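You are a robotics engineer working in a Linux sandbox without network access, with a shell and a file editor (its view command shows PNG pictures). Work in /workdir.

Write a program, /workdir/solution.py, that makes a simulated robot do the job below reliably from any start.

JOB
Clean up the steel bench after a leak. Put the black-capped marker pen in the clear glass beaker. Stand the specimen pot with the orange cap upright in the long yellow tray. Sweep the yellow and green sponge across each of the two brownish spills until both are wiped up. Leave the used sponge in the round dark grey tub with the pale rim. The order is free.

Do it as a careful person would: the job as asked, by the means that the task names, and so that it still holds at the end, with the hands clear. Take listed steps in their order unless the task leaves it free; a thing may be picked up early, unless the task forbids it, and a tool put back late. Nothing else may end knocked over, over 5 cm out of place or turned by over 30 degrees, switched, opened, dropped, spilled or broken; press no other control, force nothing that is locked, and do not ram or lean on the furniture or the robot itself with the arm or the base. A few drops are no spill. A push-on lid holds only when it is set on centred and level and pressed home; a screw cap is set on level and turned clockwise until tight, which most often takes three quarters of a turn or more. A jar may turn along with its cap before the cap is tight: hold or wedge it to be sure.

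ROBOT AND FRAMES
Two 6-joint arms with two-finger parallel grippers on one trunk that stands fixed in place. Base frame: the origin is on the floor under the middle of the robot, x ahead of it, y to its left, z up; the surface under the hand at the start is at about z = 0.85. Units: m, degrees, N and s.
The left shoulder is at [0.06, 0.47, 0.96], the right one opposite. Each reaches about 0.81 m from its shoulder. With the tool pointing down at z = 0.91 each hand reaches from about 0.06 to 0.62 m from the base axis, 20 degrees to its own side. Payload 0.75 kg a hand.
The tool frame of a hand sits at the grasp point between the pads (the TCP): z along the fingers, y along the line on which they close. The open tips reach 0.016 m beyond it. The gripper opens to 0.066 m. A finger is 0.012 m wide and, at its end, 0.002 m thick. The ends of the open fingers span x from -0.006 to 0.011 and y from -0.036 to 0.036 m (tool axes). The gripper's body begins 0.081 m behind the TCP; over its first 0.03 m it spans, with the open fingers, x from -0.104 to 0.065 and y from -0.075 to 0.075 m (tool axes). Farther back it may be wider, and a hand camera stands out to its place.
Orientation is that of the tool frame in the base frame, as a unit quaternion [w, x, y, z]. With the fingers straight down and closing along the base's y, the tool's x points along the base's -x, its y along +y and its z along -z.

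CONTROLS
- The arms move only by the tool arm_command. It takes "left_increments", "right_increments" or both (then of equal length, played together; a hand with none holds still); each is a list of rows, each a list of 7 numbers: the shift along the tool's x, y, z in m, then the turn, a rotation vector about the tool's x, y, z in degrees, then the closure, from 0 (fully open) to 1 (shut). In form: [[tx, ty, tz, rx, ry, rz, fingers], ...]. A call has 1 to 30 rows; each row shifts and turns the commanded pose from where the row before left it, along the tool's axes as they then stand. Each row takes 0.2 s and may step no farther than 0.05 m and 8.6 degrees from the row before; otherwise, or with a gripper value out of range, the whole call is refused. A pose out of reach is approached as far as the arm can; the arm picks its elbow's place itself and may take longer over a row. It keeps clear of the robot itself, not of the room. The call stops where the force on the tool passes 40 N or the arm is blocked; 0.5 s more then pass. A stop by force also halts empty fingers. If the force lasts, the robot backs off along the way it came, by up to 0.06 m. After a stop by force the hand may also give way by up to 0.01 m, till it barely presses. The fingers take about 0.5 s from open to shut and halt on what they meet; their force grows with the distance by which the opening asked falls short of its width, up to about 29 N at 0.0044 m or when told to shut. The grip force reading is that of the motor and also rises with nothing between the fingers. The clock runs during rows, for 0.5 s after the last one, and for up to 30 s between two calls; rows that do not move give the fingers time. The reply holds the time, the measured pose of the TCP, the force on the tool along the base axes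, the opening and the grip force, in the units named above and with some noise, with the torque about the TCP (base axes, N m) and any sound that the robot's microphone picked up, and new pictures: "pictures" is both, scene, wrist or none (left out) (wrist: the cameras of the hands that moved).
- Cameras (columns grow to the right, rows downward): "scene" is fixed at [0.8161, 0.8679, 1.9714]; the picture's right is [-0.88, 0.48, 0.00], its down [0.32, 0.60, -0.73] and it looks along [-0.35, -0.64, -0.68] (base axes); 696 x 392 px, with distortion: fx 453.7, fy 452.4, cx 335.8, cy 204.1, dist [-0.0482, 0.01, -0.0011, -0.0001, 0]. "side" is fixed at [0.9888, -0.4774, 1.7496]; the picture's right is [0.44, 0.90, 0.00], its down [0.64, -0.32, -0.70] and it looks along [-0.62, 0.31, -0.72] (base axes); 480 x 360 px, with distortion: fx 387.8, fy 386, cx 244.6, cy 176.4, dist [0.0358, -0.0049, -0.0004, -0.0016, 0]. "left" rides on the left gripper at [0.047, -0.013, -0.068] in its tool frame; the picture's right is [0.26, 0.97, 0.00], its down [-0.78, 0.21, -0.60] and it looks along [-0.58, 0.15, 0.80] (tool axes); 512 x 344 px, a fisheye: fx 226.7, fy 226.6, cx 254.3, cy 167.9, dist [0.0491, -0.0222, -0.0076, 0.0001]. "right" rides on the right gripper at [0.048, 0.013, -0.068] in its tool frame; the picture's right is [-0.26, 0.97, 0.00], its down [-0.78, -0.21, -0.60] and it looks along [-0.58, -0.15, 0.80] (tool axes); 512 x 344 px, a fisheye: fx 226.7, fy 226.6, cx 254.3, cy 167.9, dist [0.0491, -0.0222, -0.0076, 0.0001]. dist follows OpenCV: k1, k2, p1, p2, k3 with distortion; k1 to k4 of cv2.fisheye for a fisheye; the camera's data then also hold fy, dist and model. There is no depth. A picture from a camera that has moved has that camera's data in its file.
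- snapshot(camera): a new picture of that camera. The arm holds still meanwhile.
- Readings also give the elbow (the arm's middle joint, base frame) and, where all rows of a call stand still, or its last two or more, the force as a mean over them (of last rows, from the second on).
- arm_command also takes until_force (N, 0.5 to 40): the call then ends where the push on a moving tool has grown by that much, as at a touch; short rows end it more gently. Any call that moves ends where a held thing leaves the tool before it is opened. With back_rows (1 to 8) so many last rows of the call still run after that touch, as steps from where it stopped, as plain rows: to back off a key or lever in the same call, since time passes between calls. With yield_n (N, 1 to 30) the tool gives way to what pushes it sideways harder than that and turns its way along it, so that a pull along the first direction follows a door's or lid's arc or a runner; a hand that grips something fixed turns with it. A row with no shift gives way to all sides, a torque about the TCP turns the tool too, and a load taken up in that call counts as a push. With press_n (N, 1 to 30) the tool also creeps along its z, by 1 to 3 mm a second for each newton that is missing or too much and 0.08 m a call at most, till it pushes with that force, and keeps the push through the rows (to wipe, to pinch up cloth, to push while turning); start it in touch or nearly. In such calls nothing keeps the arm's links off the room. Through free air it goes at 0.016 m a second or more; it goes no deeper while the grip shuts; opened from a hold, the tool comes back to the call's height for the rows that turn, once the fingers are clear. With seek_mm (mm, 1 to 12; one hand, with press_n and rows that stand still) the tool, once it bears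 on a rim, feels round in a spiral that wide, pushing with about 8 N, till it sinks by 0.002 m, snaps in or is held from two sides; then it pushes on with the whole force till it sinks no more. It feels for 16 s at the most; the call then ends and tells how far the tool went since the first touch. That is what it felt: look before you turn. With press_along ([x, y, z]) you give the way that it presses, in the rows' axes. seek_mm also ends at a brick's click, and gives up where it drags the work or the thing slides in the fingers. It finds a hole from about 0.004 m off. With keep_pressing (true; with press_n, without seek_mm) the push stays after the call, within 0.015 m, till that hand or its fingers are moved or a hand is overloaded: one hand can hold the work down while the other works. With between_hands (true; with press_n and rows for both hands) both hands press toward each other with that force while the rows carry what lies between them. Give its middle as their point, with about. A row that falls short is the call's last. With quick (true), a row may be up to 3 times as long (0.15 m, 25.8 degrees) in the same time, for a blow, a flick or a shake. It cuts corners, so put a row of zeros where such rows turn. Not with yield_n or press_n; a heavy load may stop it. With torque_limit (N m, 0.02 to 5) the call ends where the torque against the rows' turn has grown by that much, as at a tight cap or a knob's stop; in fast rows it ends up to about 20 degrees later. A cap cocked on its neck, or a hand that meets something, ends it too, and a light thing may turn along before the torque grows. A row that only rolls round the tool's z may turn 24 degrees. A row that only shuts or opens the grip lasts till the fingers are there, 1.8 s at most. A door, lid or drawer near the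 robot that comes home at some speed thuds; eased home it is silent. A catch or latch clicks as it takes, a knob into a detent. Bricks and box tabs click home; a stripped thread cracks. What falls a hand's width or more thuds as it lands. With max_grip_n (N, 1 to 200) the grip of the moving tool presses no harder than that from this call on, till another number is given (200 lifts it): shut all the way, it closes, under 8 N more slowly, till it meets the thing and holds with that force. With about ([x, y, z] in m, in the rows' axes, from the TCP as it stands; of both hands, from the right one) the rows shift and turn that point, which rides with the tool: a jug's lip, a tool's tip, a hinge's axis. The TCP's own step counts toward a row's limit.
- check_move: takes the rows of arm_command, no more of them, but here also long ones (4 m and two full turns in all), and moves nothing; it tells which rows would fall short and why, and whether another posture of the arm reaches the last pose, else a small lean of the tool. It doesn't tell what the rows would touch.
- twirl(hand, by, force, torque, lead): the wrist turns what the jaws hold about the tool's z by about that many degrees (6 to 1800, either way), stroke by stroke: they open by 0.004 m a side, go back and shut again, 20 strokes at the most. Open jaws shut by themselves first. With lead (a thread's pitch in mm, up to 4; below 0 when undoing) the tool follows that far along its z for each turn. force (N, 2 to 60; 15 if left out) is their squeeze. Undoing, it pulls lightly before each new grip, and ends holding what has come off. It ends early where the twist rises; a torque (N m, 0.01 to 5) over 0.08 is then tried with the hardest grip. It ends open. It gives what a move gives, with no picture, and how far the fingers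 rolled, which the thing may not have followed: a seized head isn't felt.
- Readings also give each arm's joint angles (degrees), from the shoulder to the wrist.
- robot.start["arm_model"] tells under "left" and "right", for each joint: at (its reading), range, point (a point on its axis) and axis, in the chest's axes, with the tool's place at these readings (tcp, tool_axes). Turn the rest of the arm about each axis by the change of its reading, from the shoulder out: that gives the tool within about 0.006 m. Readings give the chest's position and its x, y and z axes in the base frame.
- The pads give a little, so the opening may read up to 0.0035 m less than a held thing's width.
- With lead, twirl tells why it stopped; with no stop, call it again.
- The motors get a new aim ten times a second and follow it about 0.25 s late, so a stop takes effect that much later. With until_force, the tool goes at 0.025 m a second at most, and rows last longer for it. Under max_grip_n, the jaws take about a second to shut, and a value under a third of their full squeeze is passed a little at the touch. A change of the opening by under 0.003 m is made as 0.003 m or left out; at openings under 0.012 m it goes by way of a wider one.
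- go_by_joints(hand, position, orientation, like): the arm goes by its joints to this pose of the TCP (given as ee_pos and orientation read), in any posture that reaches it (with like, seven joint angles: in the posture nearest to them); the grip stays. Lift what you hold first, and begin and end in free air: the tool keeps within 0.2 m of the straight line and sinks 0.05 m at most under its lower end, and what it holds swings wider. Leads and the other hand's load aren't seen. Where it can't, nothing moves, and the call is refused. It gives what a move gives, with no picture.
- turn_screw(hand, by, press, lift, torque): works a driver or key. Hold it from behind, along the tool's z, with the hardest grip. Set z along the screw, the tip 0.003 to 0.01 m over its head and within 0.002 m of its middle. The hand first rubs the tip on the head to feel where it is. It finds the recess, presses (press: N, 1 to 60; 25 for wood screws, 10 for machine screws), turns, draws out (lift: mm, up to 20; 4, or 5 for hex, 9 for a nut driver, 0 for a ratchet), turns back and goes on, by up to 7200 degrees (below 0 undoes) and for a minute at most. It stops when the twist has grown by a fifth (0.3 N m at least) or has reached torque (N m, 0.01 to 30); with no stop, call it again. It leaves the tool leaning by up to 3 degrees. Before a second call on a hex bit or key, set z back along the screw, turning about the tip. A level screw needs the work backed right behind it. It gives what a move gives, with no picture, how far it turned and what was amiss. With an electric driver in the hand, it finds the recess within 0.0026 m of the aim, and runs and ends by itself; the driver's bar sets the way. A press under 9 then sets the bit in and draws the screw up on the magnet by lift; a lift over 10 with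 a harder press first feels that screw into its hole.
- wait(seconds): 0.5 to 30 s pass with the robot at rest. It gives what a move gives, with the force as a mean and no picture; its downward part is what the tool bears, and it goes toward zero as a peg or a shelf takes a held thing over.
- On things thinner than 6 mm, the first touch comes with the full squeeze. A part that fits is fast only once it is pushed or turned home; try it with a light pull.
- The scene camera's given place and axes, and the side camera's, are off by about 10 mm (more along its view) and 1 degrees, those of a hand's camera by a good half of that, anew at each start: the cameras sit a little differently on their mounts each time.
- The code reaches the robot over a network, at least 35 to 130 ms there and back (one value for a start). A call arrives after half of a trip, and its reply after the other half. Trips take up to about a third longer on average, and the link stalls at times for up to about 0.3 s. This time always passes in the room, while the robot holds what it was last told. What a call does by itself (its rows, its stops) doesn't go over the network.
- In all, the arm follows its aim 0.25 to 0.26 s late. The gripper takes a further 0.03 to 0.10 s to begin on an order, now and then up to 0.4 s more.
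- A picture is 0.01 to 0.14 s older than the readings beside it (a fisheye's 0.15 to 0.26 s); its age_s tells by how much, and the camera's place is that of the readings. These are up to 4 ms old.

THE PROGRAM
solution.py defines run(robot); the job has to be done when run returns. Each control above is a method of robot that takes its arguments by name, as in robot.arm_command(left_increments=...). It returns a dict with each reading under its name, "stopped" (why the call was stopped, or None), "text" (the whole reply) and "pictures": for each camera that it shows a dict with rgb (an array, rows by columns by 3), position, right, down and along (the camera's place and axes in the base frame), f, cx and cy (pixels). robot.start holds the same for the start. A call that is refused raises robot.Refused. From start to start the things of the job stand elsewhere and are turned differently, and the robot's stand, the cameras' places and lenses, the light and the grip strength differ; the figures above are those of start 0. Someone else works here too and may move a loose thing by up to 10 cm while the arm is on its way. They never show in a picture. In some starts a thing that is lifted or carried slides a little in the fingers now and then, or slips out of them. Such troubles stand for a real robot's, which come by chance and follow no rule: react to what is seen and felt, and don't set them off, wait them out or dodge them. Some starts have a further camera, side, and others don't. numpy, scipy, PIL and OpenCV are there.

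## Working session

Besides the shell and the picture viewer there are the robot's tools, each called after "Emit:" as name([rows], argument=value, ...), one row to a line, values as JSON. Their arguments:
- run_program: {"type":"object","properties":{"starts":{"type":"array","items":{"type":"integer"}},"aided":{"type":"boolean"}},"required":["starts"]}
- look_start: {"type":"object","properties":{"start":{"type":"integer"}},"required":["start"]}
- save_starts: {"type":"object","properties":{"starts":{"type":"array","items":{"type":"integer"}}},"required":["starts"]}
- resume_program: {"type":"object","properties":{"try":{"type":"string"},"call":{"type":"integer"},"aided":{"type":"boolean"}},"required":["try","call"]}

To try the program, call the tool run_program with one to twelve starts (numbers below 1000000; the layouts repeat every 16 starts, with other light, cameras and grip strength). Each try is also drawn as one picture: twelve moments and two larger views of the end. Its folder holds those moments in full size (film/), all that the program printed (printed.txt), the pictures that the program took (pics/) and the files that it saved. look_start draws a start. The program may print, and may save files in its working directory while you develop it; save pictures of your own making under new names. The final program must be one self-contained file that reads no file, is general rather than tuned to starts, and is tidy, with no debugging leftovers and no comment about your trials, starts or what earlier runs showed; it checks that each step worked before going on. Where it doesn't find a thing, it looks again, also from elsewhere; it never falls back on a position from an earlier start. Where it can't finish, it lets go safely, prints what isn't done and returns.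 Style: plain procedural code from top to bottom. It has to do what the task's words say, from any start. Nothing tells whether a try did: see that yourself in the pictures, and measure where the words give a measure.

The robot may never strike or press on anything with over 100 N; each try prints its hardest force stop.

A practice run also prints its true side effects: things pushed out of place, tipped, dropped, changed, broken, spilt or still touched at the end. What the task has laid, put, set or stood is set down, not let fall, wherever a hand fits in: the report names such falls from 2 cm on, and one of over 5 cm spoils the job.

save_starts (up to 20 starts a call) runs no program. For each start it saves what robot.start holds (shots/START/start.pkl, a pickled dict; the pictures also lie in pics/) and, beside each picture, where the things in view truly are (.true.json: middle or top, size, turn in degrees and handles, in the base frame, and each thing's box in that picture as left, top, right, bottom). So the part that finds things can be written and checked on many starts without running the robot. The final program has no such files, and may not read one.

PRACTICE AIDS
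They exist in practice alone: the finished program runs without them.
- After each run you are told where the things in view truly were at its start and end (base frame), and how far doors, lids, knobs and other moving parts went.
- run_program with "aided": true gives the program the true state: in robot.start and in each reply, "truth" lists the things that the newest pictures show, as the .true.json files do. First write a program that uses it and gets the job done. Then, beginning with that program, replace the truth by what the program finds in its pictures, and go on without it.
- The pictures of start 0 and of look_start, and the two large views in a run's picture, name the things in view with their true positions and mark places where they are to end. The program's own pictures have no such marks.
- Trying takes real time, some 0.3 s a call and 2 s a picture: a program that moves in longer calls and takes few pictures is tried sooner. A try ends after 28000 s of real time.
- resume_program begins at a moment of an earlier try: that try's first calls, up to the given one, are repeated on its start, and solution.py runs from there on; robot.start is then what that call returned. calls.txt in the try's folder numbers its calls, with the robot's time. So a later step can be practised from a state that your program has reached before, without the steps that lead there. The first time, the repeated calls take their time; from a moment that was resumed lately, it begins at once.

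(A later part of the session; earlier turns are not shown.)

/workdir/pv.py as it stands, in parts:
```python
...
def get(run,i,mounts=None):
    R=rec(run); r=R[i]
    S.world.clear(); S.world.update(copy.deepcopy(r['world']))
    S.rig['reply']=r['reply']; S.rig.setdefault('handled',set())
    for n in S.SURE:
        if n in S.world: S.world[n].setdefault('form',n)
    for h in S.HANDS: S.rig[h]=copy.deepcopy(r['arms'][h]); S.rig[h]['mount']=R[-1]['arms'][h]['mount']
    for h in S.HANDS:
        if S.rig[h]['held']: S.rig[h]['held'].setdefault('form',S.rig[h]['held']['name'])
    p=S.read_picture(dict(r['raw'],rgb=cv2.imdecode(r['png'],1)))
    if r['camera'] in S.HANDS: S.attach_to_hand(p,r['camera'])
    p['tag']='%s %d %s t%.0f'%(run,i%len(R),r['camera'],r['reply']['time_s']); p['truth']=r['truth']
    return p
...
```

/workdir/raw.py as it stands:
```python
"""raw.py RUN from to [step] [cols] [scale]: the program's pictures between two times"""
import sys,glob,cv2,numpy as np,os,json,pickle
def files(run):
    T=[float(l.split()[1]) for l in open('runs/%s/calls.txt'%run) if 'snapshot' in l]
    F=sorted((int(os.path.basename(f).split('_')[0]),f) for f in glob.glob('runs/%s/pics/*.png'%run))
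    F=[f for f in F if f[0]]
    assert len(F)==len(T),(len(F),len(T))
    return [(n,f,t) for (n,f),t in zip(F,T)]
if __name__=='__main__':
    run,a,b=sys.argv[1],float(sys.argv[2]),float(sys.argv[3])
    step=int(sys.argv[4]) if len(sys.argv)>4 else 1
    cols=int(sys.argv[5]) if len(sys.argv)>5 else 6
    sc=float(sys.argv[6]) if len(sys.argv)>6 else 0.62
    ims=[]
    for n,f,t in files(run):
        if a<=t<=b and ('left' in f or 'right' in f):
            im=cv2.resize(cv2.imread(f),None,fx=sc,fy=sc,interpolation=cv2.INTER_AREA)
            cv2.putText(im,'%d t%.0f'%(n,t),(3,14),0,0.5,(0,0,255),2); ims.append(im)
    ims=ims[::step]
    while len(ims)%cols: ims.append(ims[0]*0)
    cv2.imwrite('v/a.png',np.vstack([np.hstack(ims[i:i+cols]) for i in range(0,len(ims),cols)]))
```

View /workdir/v/b.png

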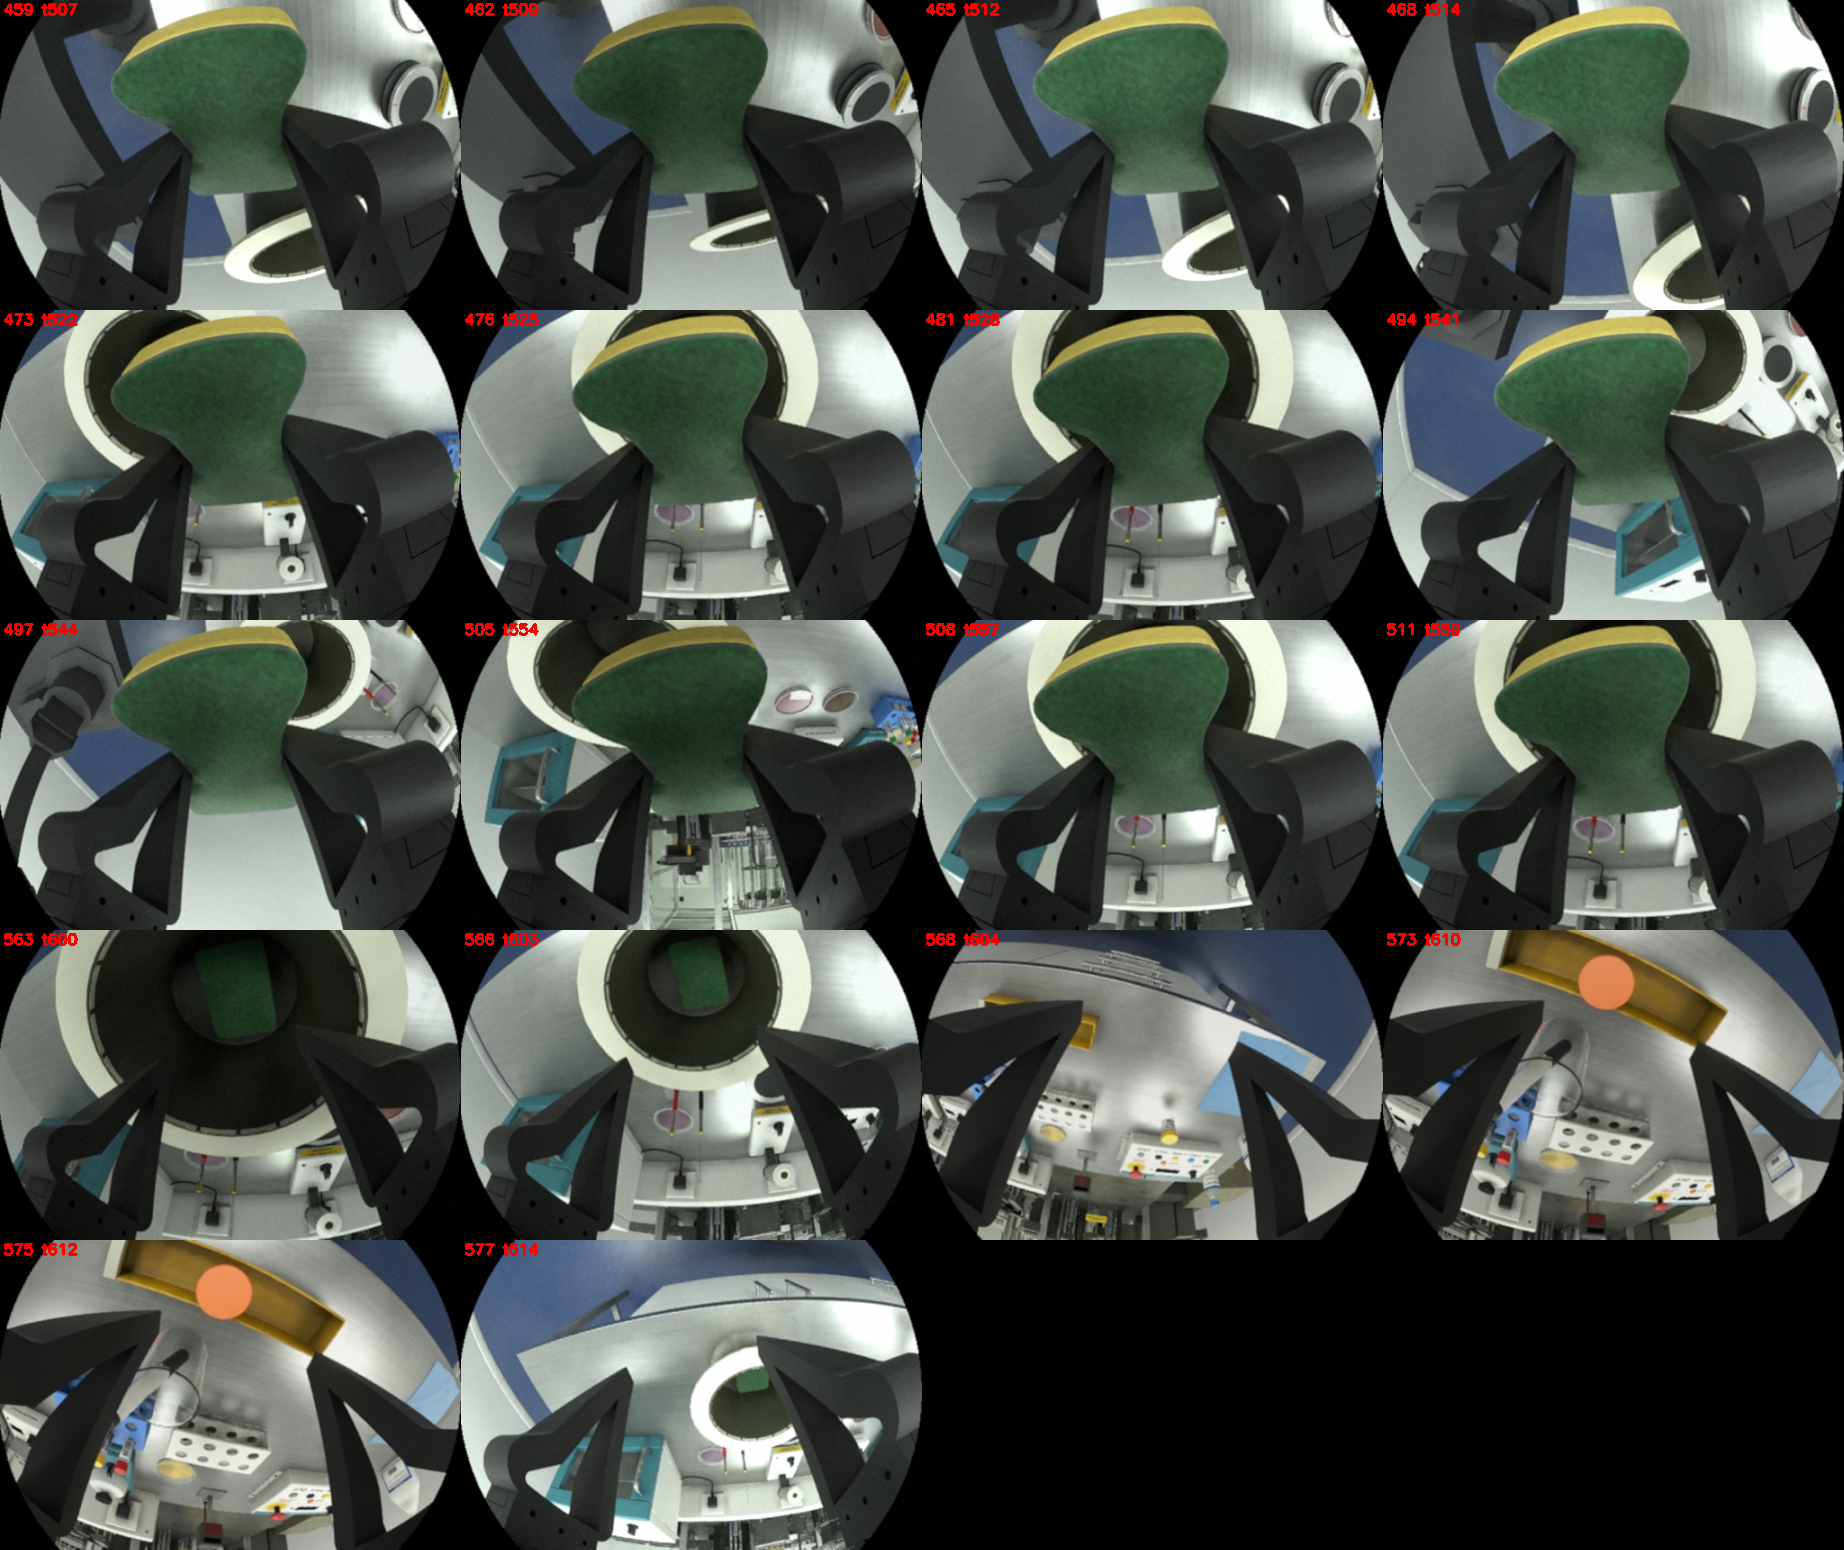

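View /workdir/v/a.png

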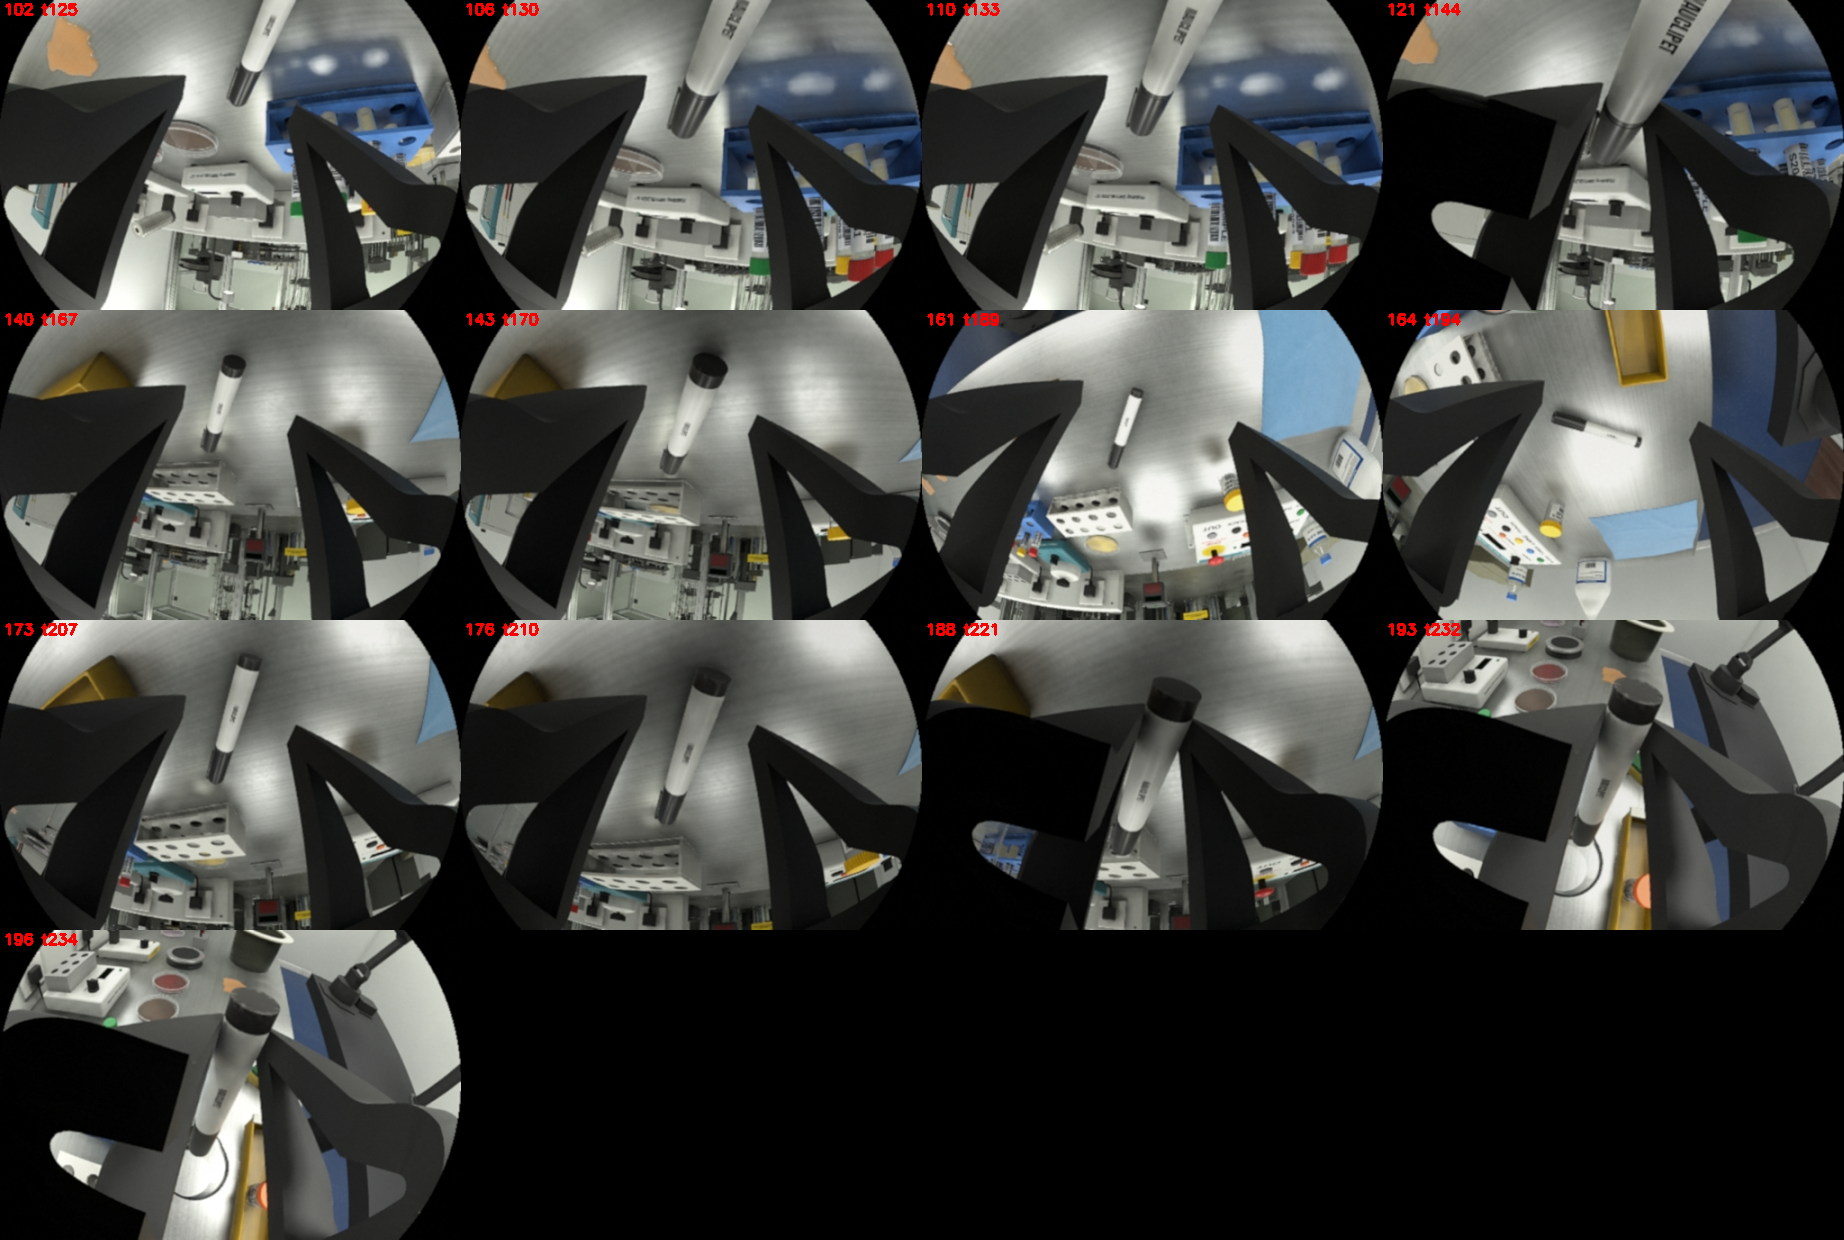

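Emit:
run_program(starts=[117,118,119,120,121,122])

```text
start 117: the program ran to its end; ended at 528 s after 421 calls; force stops 0; side effects: none; picture: runs/051_start117/film.png
truly, at the start (base frame, m): marker pen middle [0.442, 0.175, 0.859], turned 114.0 degrees; lab beaker middle [0.42, 0.335, 0.897], turned -84.0 degrees; specimen pot middle [0.255, -0.08, 0.884], turned 90.0 degrees; drip tray top [0.297, 0.407, 0.854], turned 95.0 degrees; sponge middle [0.304, 0.155, 0.866]; waste tub middle [0.335, -0.471, 0.92], turned -58.0 degrees; wire loop middle [0.531, -0.422, 0.96], turned 90.0 degrees; wire loop middle [0.531, -0.378, 0.96], turned 90.0 degrees; pot cap middle [0.255, -0.08, 0.915], turned 90.0 degrees; tube cap middle [0.517, 0.202, 0.948], turned -99.0 degrees; incubator switch middle [0.6, -0.65, 1.111], turned to 0.0 degrees (shut 0.0, open 90.0); tube cap middle [0.517, 0.238, 0.948], turned -110.0 degrees; loop stand middle [0.525, -0.4, 0.872], turned -90.0 degrees; tube cap middle [0.553, 0.166, 0.948], turned -66.0 degrees; sample tube middle [0.517, 0.202, 0.903], turned -99.0 degrees; tube cap middle [0.553, 0.238, 0.948], turned -77.0 degrees
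truly, at the end (base frame, m): marker pen middle [0.407, 0.332, 0.921], turned -160.0 degrees; lab beaker middle [0.423, 0.333, 0.897], turned -84.0 degrees; specimen pot middle [0.297, 0.425, 0.888], turned 73.0 degrees; drip tray top [0.297, 0.407, 0.854], turned 95.0 degrees; sponge middle [0.334, -0.472, 0.87]; waste tub middle [0.335, -0.471, 0.92], turned -58.0 degrees; pot cap middle [0.297, 0.425, 0.919], turned 73.0 degrees; yellow drip tray middle [0.297, 0.405, 0.871], turned 95.0 degrees; wire loop middle [0.531, -0.422, 0.96], turned 90.0 degrees; wire loop middle [0.531, -0.378, 0.96], turned 90.0 degrees; incubator switch middle [0.6, -0.65, 1.111], turned to 0.0 degrees (shut 0.0, open 90.0); loop stand middle [0.525, -0.4, 0.872], turned -90.0 degrees; white tube rack middle [0.535, 0.41, 0.875], turned -90.0 degrees; tube cap middle [0.517, 0.238, 0.948], turned -110.0 degrees; tube cap middle [0.553, 0.274, 0.948], turned -88.0 degrees; pot cap middle [0.52, 0.68, 0.915], turned -85.0 degrees
truly, parts that move: incubator switch turns from 0 (shut) to 90 (open) degrees: 0 at the start, 0 to 0 on the way, 0 at the end; turntable disc turns from 0 (shut) to 360 (open) degrees: 0 at the start, 0 to 0 on the way, 0 at the end; steriliser switch turns from 0 (shut) to 90 (open) degrees: 0 at the start, 0 to 0 on the way, 0 at the end; incubator door turns from 0 (shut) to 110 (open) degrees: 0 at the start, 0 to 0 on the way, 0 at the end

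start 118: the program ran to its end; ended at 473 s after 384 calls; force stops 0; side effects: none; picture: runs/051_start118/film.png
truly, at the start (base frame, m): marker pen middle [0.419, 0.162, 0.859], turned -92.0 degrees; lab beaker middle [0.373, 0.305, 0.897], turned 41.0 degrees; specimen pot middle [0.255, -0.08, 0.884], turned 90.0 degrees; drip tray top [0.299, 0.473, 0.854], turned 144.0 degrees; sponge middle [0.292, 0.135, 0.866]; waste tub middle [0.324, -0.398, 0.92], turned -98.0 degrees; wire loop middle [0.531, -0.422, 0.96], turned 90.0 degrees; tube cap middle [0.517, 0.202, 0.948], turned -99.0 degrees; tube cap middle [0.517, 0.238, 0.948], turned -110.0 degrees; wire loop middle [0.531, -0.378, 0.96], turned 90.0 degrees; tube cap middle [0.553, 0.238, 0.948], turned -77.0 degrees; incubator switch middle [0.6, -0.65, 1.111], turned to 0.0 degrees (shut 0.0, open 90.0); tube cap middle [0.553, 0.166, 0.948], turned -66.0 degrees; tube cap middle [0.553, 0.274, 0.948], turned -88.0 degrees; sample tube middle [0.517, 0.202, 0.903], turned -99.0 degrees; sample tube middle [0.517, 0.238, 0.903], turned -110.0 degrees
truly, at the end (base frame, m): marker pen middle [0.364, 0.296, 0.921], turned 26.0 degrees; lab beaker middle [0.373, 0.304, 0.897], turned 41.0 degrees; specimen pot middle [0.298, 0.47, 0.888], turned -92.0 degrees; drip tray top [0.299, 0.473, 0.854], turned 144.0 degrees; sponge middle [0.333, -0.392, 0.87]; waste tub middle [0.324, -0.398, 0.92], turned -98.0 degrees; pot cap middle [0.298, 0.47, 0.919], turned -92.0 degrees; yellow drip tray middle [0.3, 0.472, 0.871], turned 144.0 degrees; wire loop middle [0.531, -0.422, 0.96], turned 90.0 degrees; wire loop middle [0.531, -0.378, 0.96], turned 90.0 degrees;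 incubator switch middle [0.6, -0.65, 1.111], turned to 0.0 degrees (shut 0.0, open 90.0); white tube rack middle [0.535, 0.41, 0.875], turned -90.0 degrees; loop stand middle [0.525, -0.4, 0.872], turned -90.0 degrees; tube cap middle [0.553, 0.274, 0.948], turned -88.0 degrees; tube cap middle [0.517, 0.238, 0.948], turned -110.0 degrees; pot cap middle [0.52, 0.68, 0.915], turned -85.0 degrees
truly, parts that move: incubator switch turns from 0 (shut) to 90 (open) degrees: 0 at the start, 0 to 0 on the way, 0 at the end; turntable disc turns from 0 (shut) to 360 (open) degrees: 0 at the start, 0 to 0 on the way, 0 at the end; steriliser switch turns from 0 (shut) to 90 (open) degrees: 0 at the start, 0 to 0 on the way, 0 at the end

start 119: the program ran to its end; ended at 514 s after 437 calls; force stops 0; side effects: none; picture: runs/051_start119/film.png
truly, at the start (base frame, m): marker pen middle [0.511, 0.071, 0.859], turned -70.0 degrees; lab beaker middle [0.518, 0.272, 0.897], turned -121.0 degrees; specimen pot middle [0.355, -0.18, 0.884], turned 90.0 degrees; drip tray top [0.362, 0.316, 0.854], turned 68.0 degrees; sponge middle [0.396, 0.077, 0.866]; waste tub middle [0.43, -0.472, 0.92], turned 83.0 degrees; pot cap middle [0.355, -0.18, 0.915], turned 90.0 degrees; yellow drip tray middle [0.361, 0.315, 0.871], turned 68.0 degrees; pot cap middle [0.62, 0.58, 0.915], turned -85.0 degrees; specimen pot middle [0.62, 0.58, 0.884], turned -85.0 degrees
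truly, at the end (base frame, m): marker pen middle [0.51, 0.257, 0.921], turned 75.0 degrees; lab beaker middle [0.518, 0.271, 0.897], turned -121.0 degrees; specimen pot middle [0.37, 0.323, 0.888], turned -73.0 degrees; drip tray top [0.362, 0.316, 0.854], turned 68.0 degrees; sponge middle [0.42, -0.472, 0.87]; waste tub middle [0.43, -0.472, 0.92], turned 84.0 degrees; pot cap middle [0.37, 0.323, 0.919], turned -73.0 degrees; yellow drip tray middle [0.361, 0.315, 0.871], turned 68.0 degrees; wire loop middle [0.631, -0.478, 0.96], turned 90.0 degrees; wire loop middle [0.631, -0.522, 0.96], turned 90.0 degrees; pot cap middle [0.62, 0.58, 0.915], turned -85.0 degrees; specimen pot middle [0.62, 0.58, 0.884], turned -85.0 degrees; loop stand middle [0.625, -0.5, 0.872], turned -90.0 degrees; blue cloth middle [0.443, 0.762, 0.851], its own corners [[0.572, 0.643, 0.851], [0.564, 0.882, 0.852], [0.322, 0.876, 0.851], [0.33, 0.637, 0.851]], 100% lying open; turntable disc middle [0.64, -0.34, 0.877], turned to 0.0 degrees (shut 0.0, open 360.0); white tube rack middle [0.635, 0.31, 0.875], turned -90.0 degrees
truly, parts that move: turntable disc turns from 0 (shut) to 360 (open) degrees: 0 at the start, 0 to 0 on the way, 0 at the end; outfeed button slides from 0 (shut) to 3 (open) mm: -0 at the start, -0 to -0 on the way, -0 at the end; block heater switch turns from 0 (shut) to 90 (open) degrees: 0 at the start, 0 to 0 on the way, 0 at the end; steriliser switch turns from 0 (shut) to 90 (open) degrees: 0 at the start, 0 to 0 on the way, 0 at the end; incubator switch turns from 0 (shut) to 90 (open) degrees: 0 at the start, 0 to 0 on the way, 0 at the end

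start 120: the program ran to its end; ended at 583 s after 467 calls; force stops 0; side effects: none; picture: runs/051_start120/film.png
truly, at the start (base frame, m): marker pen middle [0.459, 0.075, 0.859], turned -7.0 degrees; lab beaker middle [0.433, 0.225, 0.897], turned 132.0 degrees; specimen pot middle [0.305, -0.13, 0.884], turned 90.0 degrees; drip tray top [0.388, 0.418, 0.854], turned -112.0 degrees; sponge middle [0.303, 0.194, 0.866]; waste tub middle [0.385, -0.485, 0.92], turned -107.0 degrees; pot cap middle [0.305, -0.13, 0.915], turned 90.0 degrees; tube cap middle [0.567, 0.152, 0.948], turned -99.0 degrees; tube cap middle [0.567, 0.188, 0.948], turned -110.0 degrees; tube cap middle [0.603, 0.116, 0.948], turned -66.0 degrees; sample tube middle [0.567, 0.152, 0.903], turned -99.0 degrees; tube cap middle [0.603, 0.188, 0.948], turned -77.0 degrees; sample tube middle [0.567, 0.188, 0.903], turned -110.0 degrees; tube cap middle [0.603, 0.224, 0.948], turned -88.0 degrees; sample tube middle [0.603, 0.116, 0.903], turned -66.0 degrees; sample tube middle [0.603, 0.188, 0.903], turned -77.0 degrees
truly, at the end (base frame, m): marker pen middle [0.421, 0.216, 0.92], turned 57.0 degrees; lab beaker middle [0.435, 0.223, 0.897], turned 132.0 degrees; specimen pot middle [0.388, 0.419, 0.888], turned -99.0 degrees; drip tray top [0.388, 0.418, 0.854], turned -112.0 degrees; sponge middle [0.383, -0.488, 0.87]; waste tub middle [0.385, -0.485, 0.92], turned -107.0 degrees; pot cap middle [0.388, 0.419, 0.919], turned -99.0 degrees; yellow drip tray middle [0.389, 0.42, 0.871], turned -112.0 degrees; wire loop middle [0.581, -0.472, 0.96], turned 90.0 degrees; wire loop middle [0.581, -0.428, 0.96], turned 90.0 degrees; pot cap middle [0.57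, 0.63, 0.915], turned -85.0 degrees; loop stand middle [0.575, -0.45, 0.872], turned -90.0 degrees; specimen pot middle [0.57, 0.63, 0.884], turned -85.0 degrees; white tube rack middle [0.585, 0.36, 0.875], turned -90.0 degrees; incubator switch middle [0.65, -0.7, 1.111], turned to 0.0 degrees (shut 0.0, open 90.0); turntable disc middle [0.59, -0.29, 0.877], turned to 0.0 degrees (shut 0.0, open 360.0)
truly, parts that move: turntable disc turns from 0 (shut) to 360 (open) degrees: 0 at the start, 0 to 0 on the way, 0 at the end; incubator switch turns from 0 (shut) to 90 (open) degrees: 0 at the start, 0 to 0 on the way, 0 at the end; top bench unit drawer slides from 0 (shut) to 475 (open) mm: 0 at the start, 0 to 0 on the way, 0 at the end; block heater switch turns from 0 (shut) to 90 (open) degrees: 0 at the start, 0 to 0 on the way, 0 at the end; steriliser switch turns from 0 (shut) to 90 (open) degrees: 0 at the start, 0 to 0 on the way, 0 at the end; incubator door turns from 0 (shut) to 110 (open) degrees: 0 at the start, 0 to 0 on the way, 0 at the end
Trouble: the pen is not where it was

start 121: the program ran to its end; ended at 522 s after 445 calls; force stops 0; side effects: none; picture: runs/051_start121/film.png
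truly, at the start (base frame, m): marker pen middle [0.402, 0.242, 0.859], turned 96.0 degrees; lab beaker middle [0.414, 0.422, 0.897], turned 140.0 degrees; specimen pot middle [0.255, -0.03, 0.884], turned 90.0 degrees; drip tray top [0.256, 0.481, 0.854], turned -99.0 degrees; sponge middle [0.307, 0.22, 0.866]; waste tub middle [0.328, -0.425, 0.92], turned 117.0 degrees; tube cap middle [0.517, 0.288, 0.948], turned -110.0 degrees; tube cap middle [0.517, 0.252, 0.948], turned -99.0 degrees; wire loop middle [0.531, -0.372, 0.96], turned 90.0 degrees; incubator switch middle [0.6, -0.6, 1.111], turned to 0.0 degrees (shut 0.0, open 90.0); tube cap middle [0.553, 0.288, 0.948], turned -77.0 degrees; tube cap middle [0.553, 0.324, 0.948], turned -88.0 degrees; tube cap middle [0.553, 0.216, 0.948], turned -66.0 degrees; wire loop middle [0.531, -0.328, 0.96], turned 90.0 degrees; sample tube middle [0.517, 0.288, 0.903], turned -110.0 degrees; sample tube middle [0.517, 0.252, 0.903], turned -99.0 degrees
truly, at the end (base frame, m): marker pen middle [0.412, 0.41, 0.92], turned -81.0 degrees; lab beaker middle [0.415, 0.42, 0.897], turned 140.0 degrees; specimen pot middle [0.248, 0.46, 0.888], turned 57.0 degrees; drip tray top [0.256, 0.481, 0.854], turned -99.0 degrees; sponge middle [0.32, -0.434, 0.87]; waste tub middle [0.328, -0.425, 0.92], turned 117.0 degrees; pot cap middle [0.248, 0.46, 0.919], turned 57.0 degrees; yellow drip tray middle [0.256, 0.482, 0.871], turned -99.0 degrees; wire loop middle [0.531, -0.372, 0.96], turned 90.0 degrees; incubator switch middle [0.6, -0.6, 1.111], turned to 0.0 degrees (shut 0.0, open 90.0); wire loop middle [0.531, -0.328, 0.96], turned 90.0 degrees; tube cap middle [0.517, 0.288, 0.948], turned -110.0 degrees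; tube cap middle [0.553, 0.324, 0.948], turned -88.0 degrees; white tube rack middle [0.535, 0.46, 0.875], turned -90.0 degrees; tube cap middle [0.517, 0.252, 0.948], turned -99.0 degrees; tube cap middle [0.553, 0.288, 0.948], turned -77.0 degrees
truly, parts that move: incubator switch turns from 0 (shut) to 90 (open) degrees: 0 at the start, 0 to 0 on the way, 0 at the end; turntable disc turns from 0 (shut) to 360 (open) degrees: 0 at the start, 0 to 0 on the way, 0 at the end; incubator door turns from 0 (shut) to 110 (open) degrees: 0 at the start, 0 to 0 on the way, 0 at the end; steriliser switch turns from 0 (shut) to 90 (open) degrees: 0 at the start, 0 to 0 on the way, 0 at the end

start 122: the program ran to its end; ended at 462 s after 381 calls; force stops 0; side effects: none; picture: runs/051_start122/film.png
truly, at the start (base frame, m): marker pen middle [0.458, 0.051, 0.859], turned -179.0 degrees; lab beaker middle [0.286, 0.232, 0.897], turned -60.0 degrees; specimen pot middle [0.255, -0.13, 0.884], turned 90.0 degrees; drip tray top [0.31, 0.363, 0.854], turned 16.0 degrees; sponge middle [0.31, 0.125, 0.866]; waste tub middle [0.333, -0.574, 0.92], turned 56.0 degrees; pot cap middle [0.255, -0.13, 0.915], turned 90.0 degrees; tube cap middle [0.517, 0.152, 0.948], turned -99.0 degrees; tube cap middle [0.517, 0.188, 0.948], turned -110.0 degrees; tube cap middle [0.553, 0.116, 0.948], turned -66.0 degrees; tube cap middle [0.553, 0.188, 0.948], turned -77.0 degrees; sample tube middle [0.517, 0.152, 0.903], turned -99.0 degrees; sample tube middle [0.517, 0.188, 0.903], turned -110.0 degrees; tube cap middle [0.553, 0.224, 0.948], turned -88.0 degrees; sample tube middle [0.553, 0.116, 0.903], turned -66.0 degrees; sample tube middle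 [0.553, 0.188, 0.903], turned -77.0 degrees
truly, at the end (base frame, m): marker pen middle [0.3, 0.235, 0.92], turned 13.0 degrees; lab beaker middle [0.287, 0.232, 0.897], turned -61.0 degrees; specimen pot middle [0.33, 0.369, 0.888], turned 41.0 degrees; drip tray top [0.31, 0.363, 0.854], turned 16.0 degrees; sponge middle [0.335, -0.575, 0.87]; waste tub middle [0.333, -0.574, 0.92], turned 56.0 degrees; pot cap middle [0.33, 0.369, 0.919], turned 41.0 degrees; wire loop middle [0.532, -0.472, 0.96], turned 90.0 degrees; wire loop middle [0.532, -0.428, 0.96], turned 90.0 degrees; yellow drip tray middle [0.308, 0.363, 0.871], turned 16.0 degrees; loop stand middle [0.525, -0.45, 0.872], turned -90.0 degrees; pot cap middle [0.52, 0.63, 0.915], turned -85.0 degrees; white tube rack middle [0.535, 0.36, 0.875], turned -90.0 degrees; specimen pot middle [0.52, 0.63, 0.884], turned -85.0 degrees; incubator switch middle [0.6, -0.7, 1.111], turned to 0.0 degrees (shut 0.0, open 90.0); tube cap middle [0.553, 0.224, 0.948], turned -88.0 degrees
truly, parts that move: turntable disc turns from 0 (shut) to 360 (open) degrees: 0 at the start, 0 to 0 on the way, 0 at the end; incubator switch turns from 0 (shut) to 90 (open) degrees: 0 at the start, 0 to 0 on the way, 0 at the end; block heater switch turns from 0 (shut) to 90 (open) degrees: 0 at the start, 0 to 0 on the way, 0 at the end; steriliser switch turns from 0 (shut) to 90 (open) degrees: 0 at the start, 0 to 0 on the way, 0 at the end; incubator door turns from 0 (shut) to 110 (open) degrees: 0 at the start, 0 to 0 on the way, 0 at the end
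```

```bash
cd /workdir && python3 fin.py 051 && for s in 117 118 119 120 121 122; do echo "== $s"; cat runs/051_start$s/printed.txt; done; md5sum solution.py final_candidate_3.py; cat fin.py
```

```text
== 117
== 118
== 119
== 120
Trouble: the pen is not where it was
== 121
== 122
2b592f09b2ce8281ff331cbc81d1c8dd  solution.py
2b592f09b2ce8281ff331cbc81d1c8dd  final_candidate_3.py
"""fin.py RUN... : first and last moment of each try, cropped to the bench"""
import sys,glob,cv2,numpy as np
rows=[]
for r in sys.argv[1:]:
    for d in sorted(glob.glob('runs/%s*'%r)):
        fs=sorted(glob.glob(d+'/film/*.png'))
        ims=[cv2.imread(f) for f in (fs[0],fs[-1])]
        h,w=ims[0].shape[:2]
        ims=[cv2.resize(i[int(h*0.26):int(h*0.98),int(w*0.26):int(w*0.72)],None,fx=1.0*700/w*1.05,fy=1.0*700/w*1.05,interpolation=cv2.INTER_CUBIC) for i in ims]
        im=np.hstack(ims); cv2.putText(im,d[5:],(3,14),0,0.5,(0,0,255),2); rows.append(im)
while len(rows)%min(3,len(rows)): rows.append(rows[0]*0)
n=min(3,len(rows))
cv2.imwrite('v/a.png',np.vstack([np.hstack(rows[i:i+n]) for i in range(0,len(rows),n)]))
```

View /workdir/v/a.png

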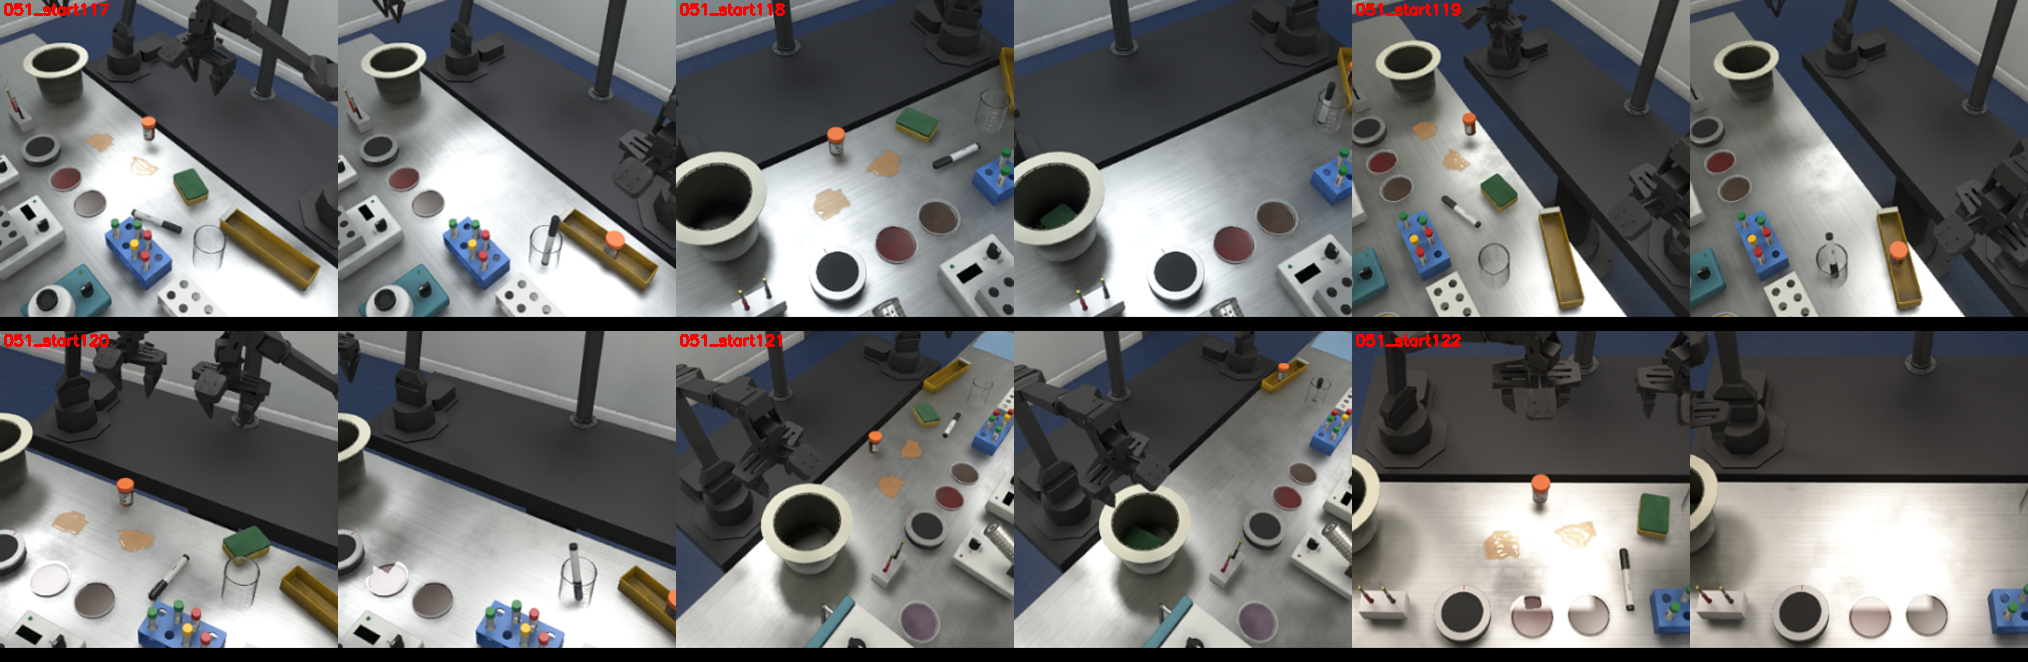

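```bash
cd /workdir && cat > after.py <<'EOF'
"""after.py RUN... : hand pictures taken right after each long wiping stretch"""
import sys,cv2,numpy as np
from raw import files
rows=[]
for run in sys.argv[1:]:
    F=[f for f in files(run)]
    ims=[]
    for i in range(1,len(F)-1):
        if F[i][2]-F[i-1][2]>33 and F[i][2]>230 and F[i][2]<F[-1][2]-45:
            for n,f,t in F[i:i+2]:
                im=cv2.resize(cv2.imread(f),None,fx=0.75,fy=0.75,interpolation=cv2.INTER_AREA)
                im=cv2.resize(im,(384,258))
                cv2.putText(im,'%s t%.0f'%(run[-3:],t),(3,14),0,0.5,(0,0,255),2); ims.append(im)
    ims=ims[-4:]
    while len(ims)<4: ims.append(np.zeros((258,384,3),np.uint8))
    rows.append(np.hstack(ims))
cv2.imwrite('v/b.png',np.vstack(rows))
EOF
python3 after.py 051_start117 051_start122 050_start114 050_start113; python3 raw.py 051_start120 110 260 1 6 0.62
```

```text
(no output)
```

View /workdir/v/b.png

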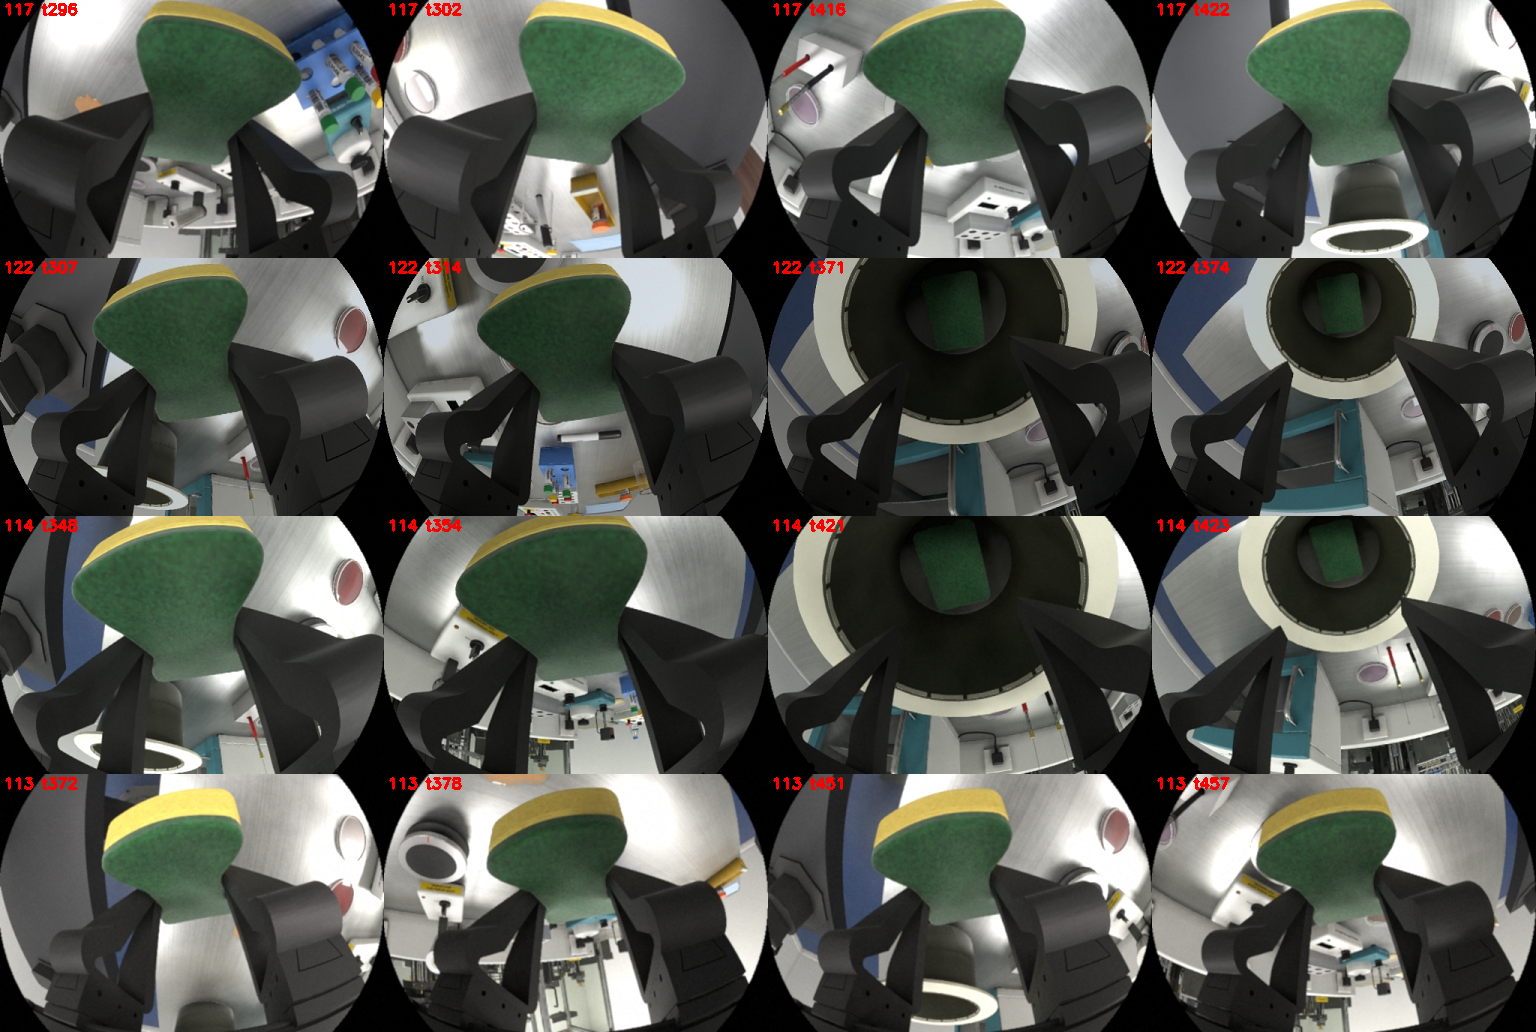

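View /workdir/v/a.png

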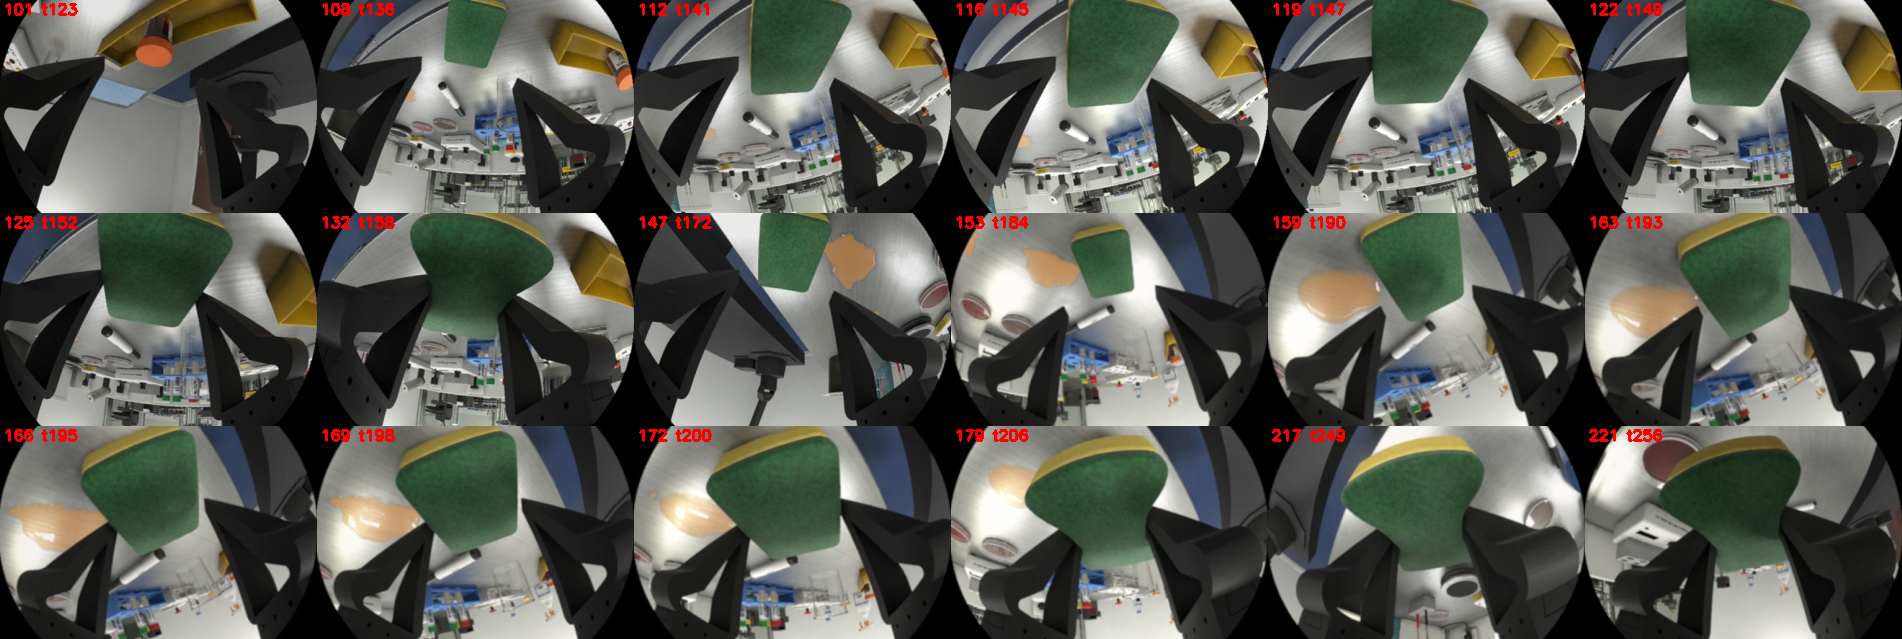

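```bash
cd /workdir && python3 raw.py 051_start120 395 590 1 6 0.62
```

```text
(no output)
```

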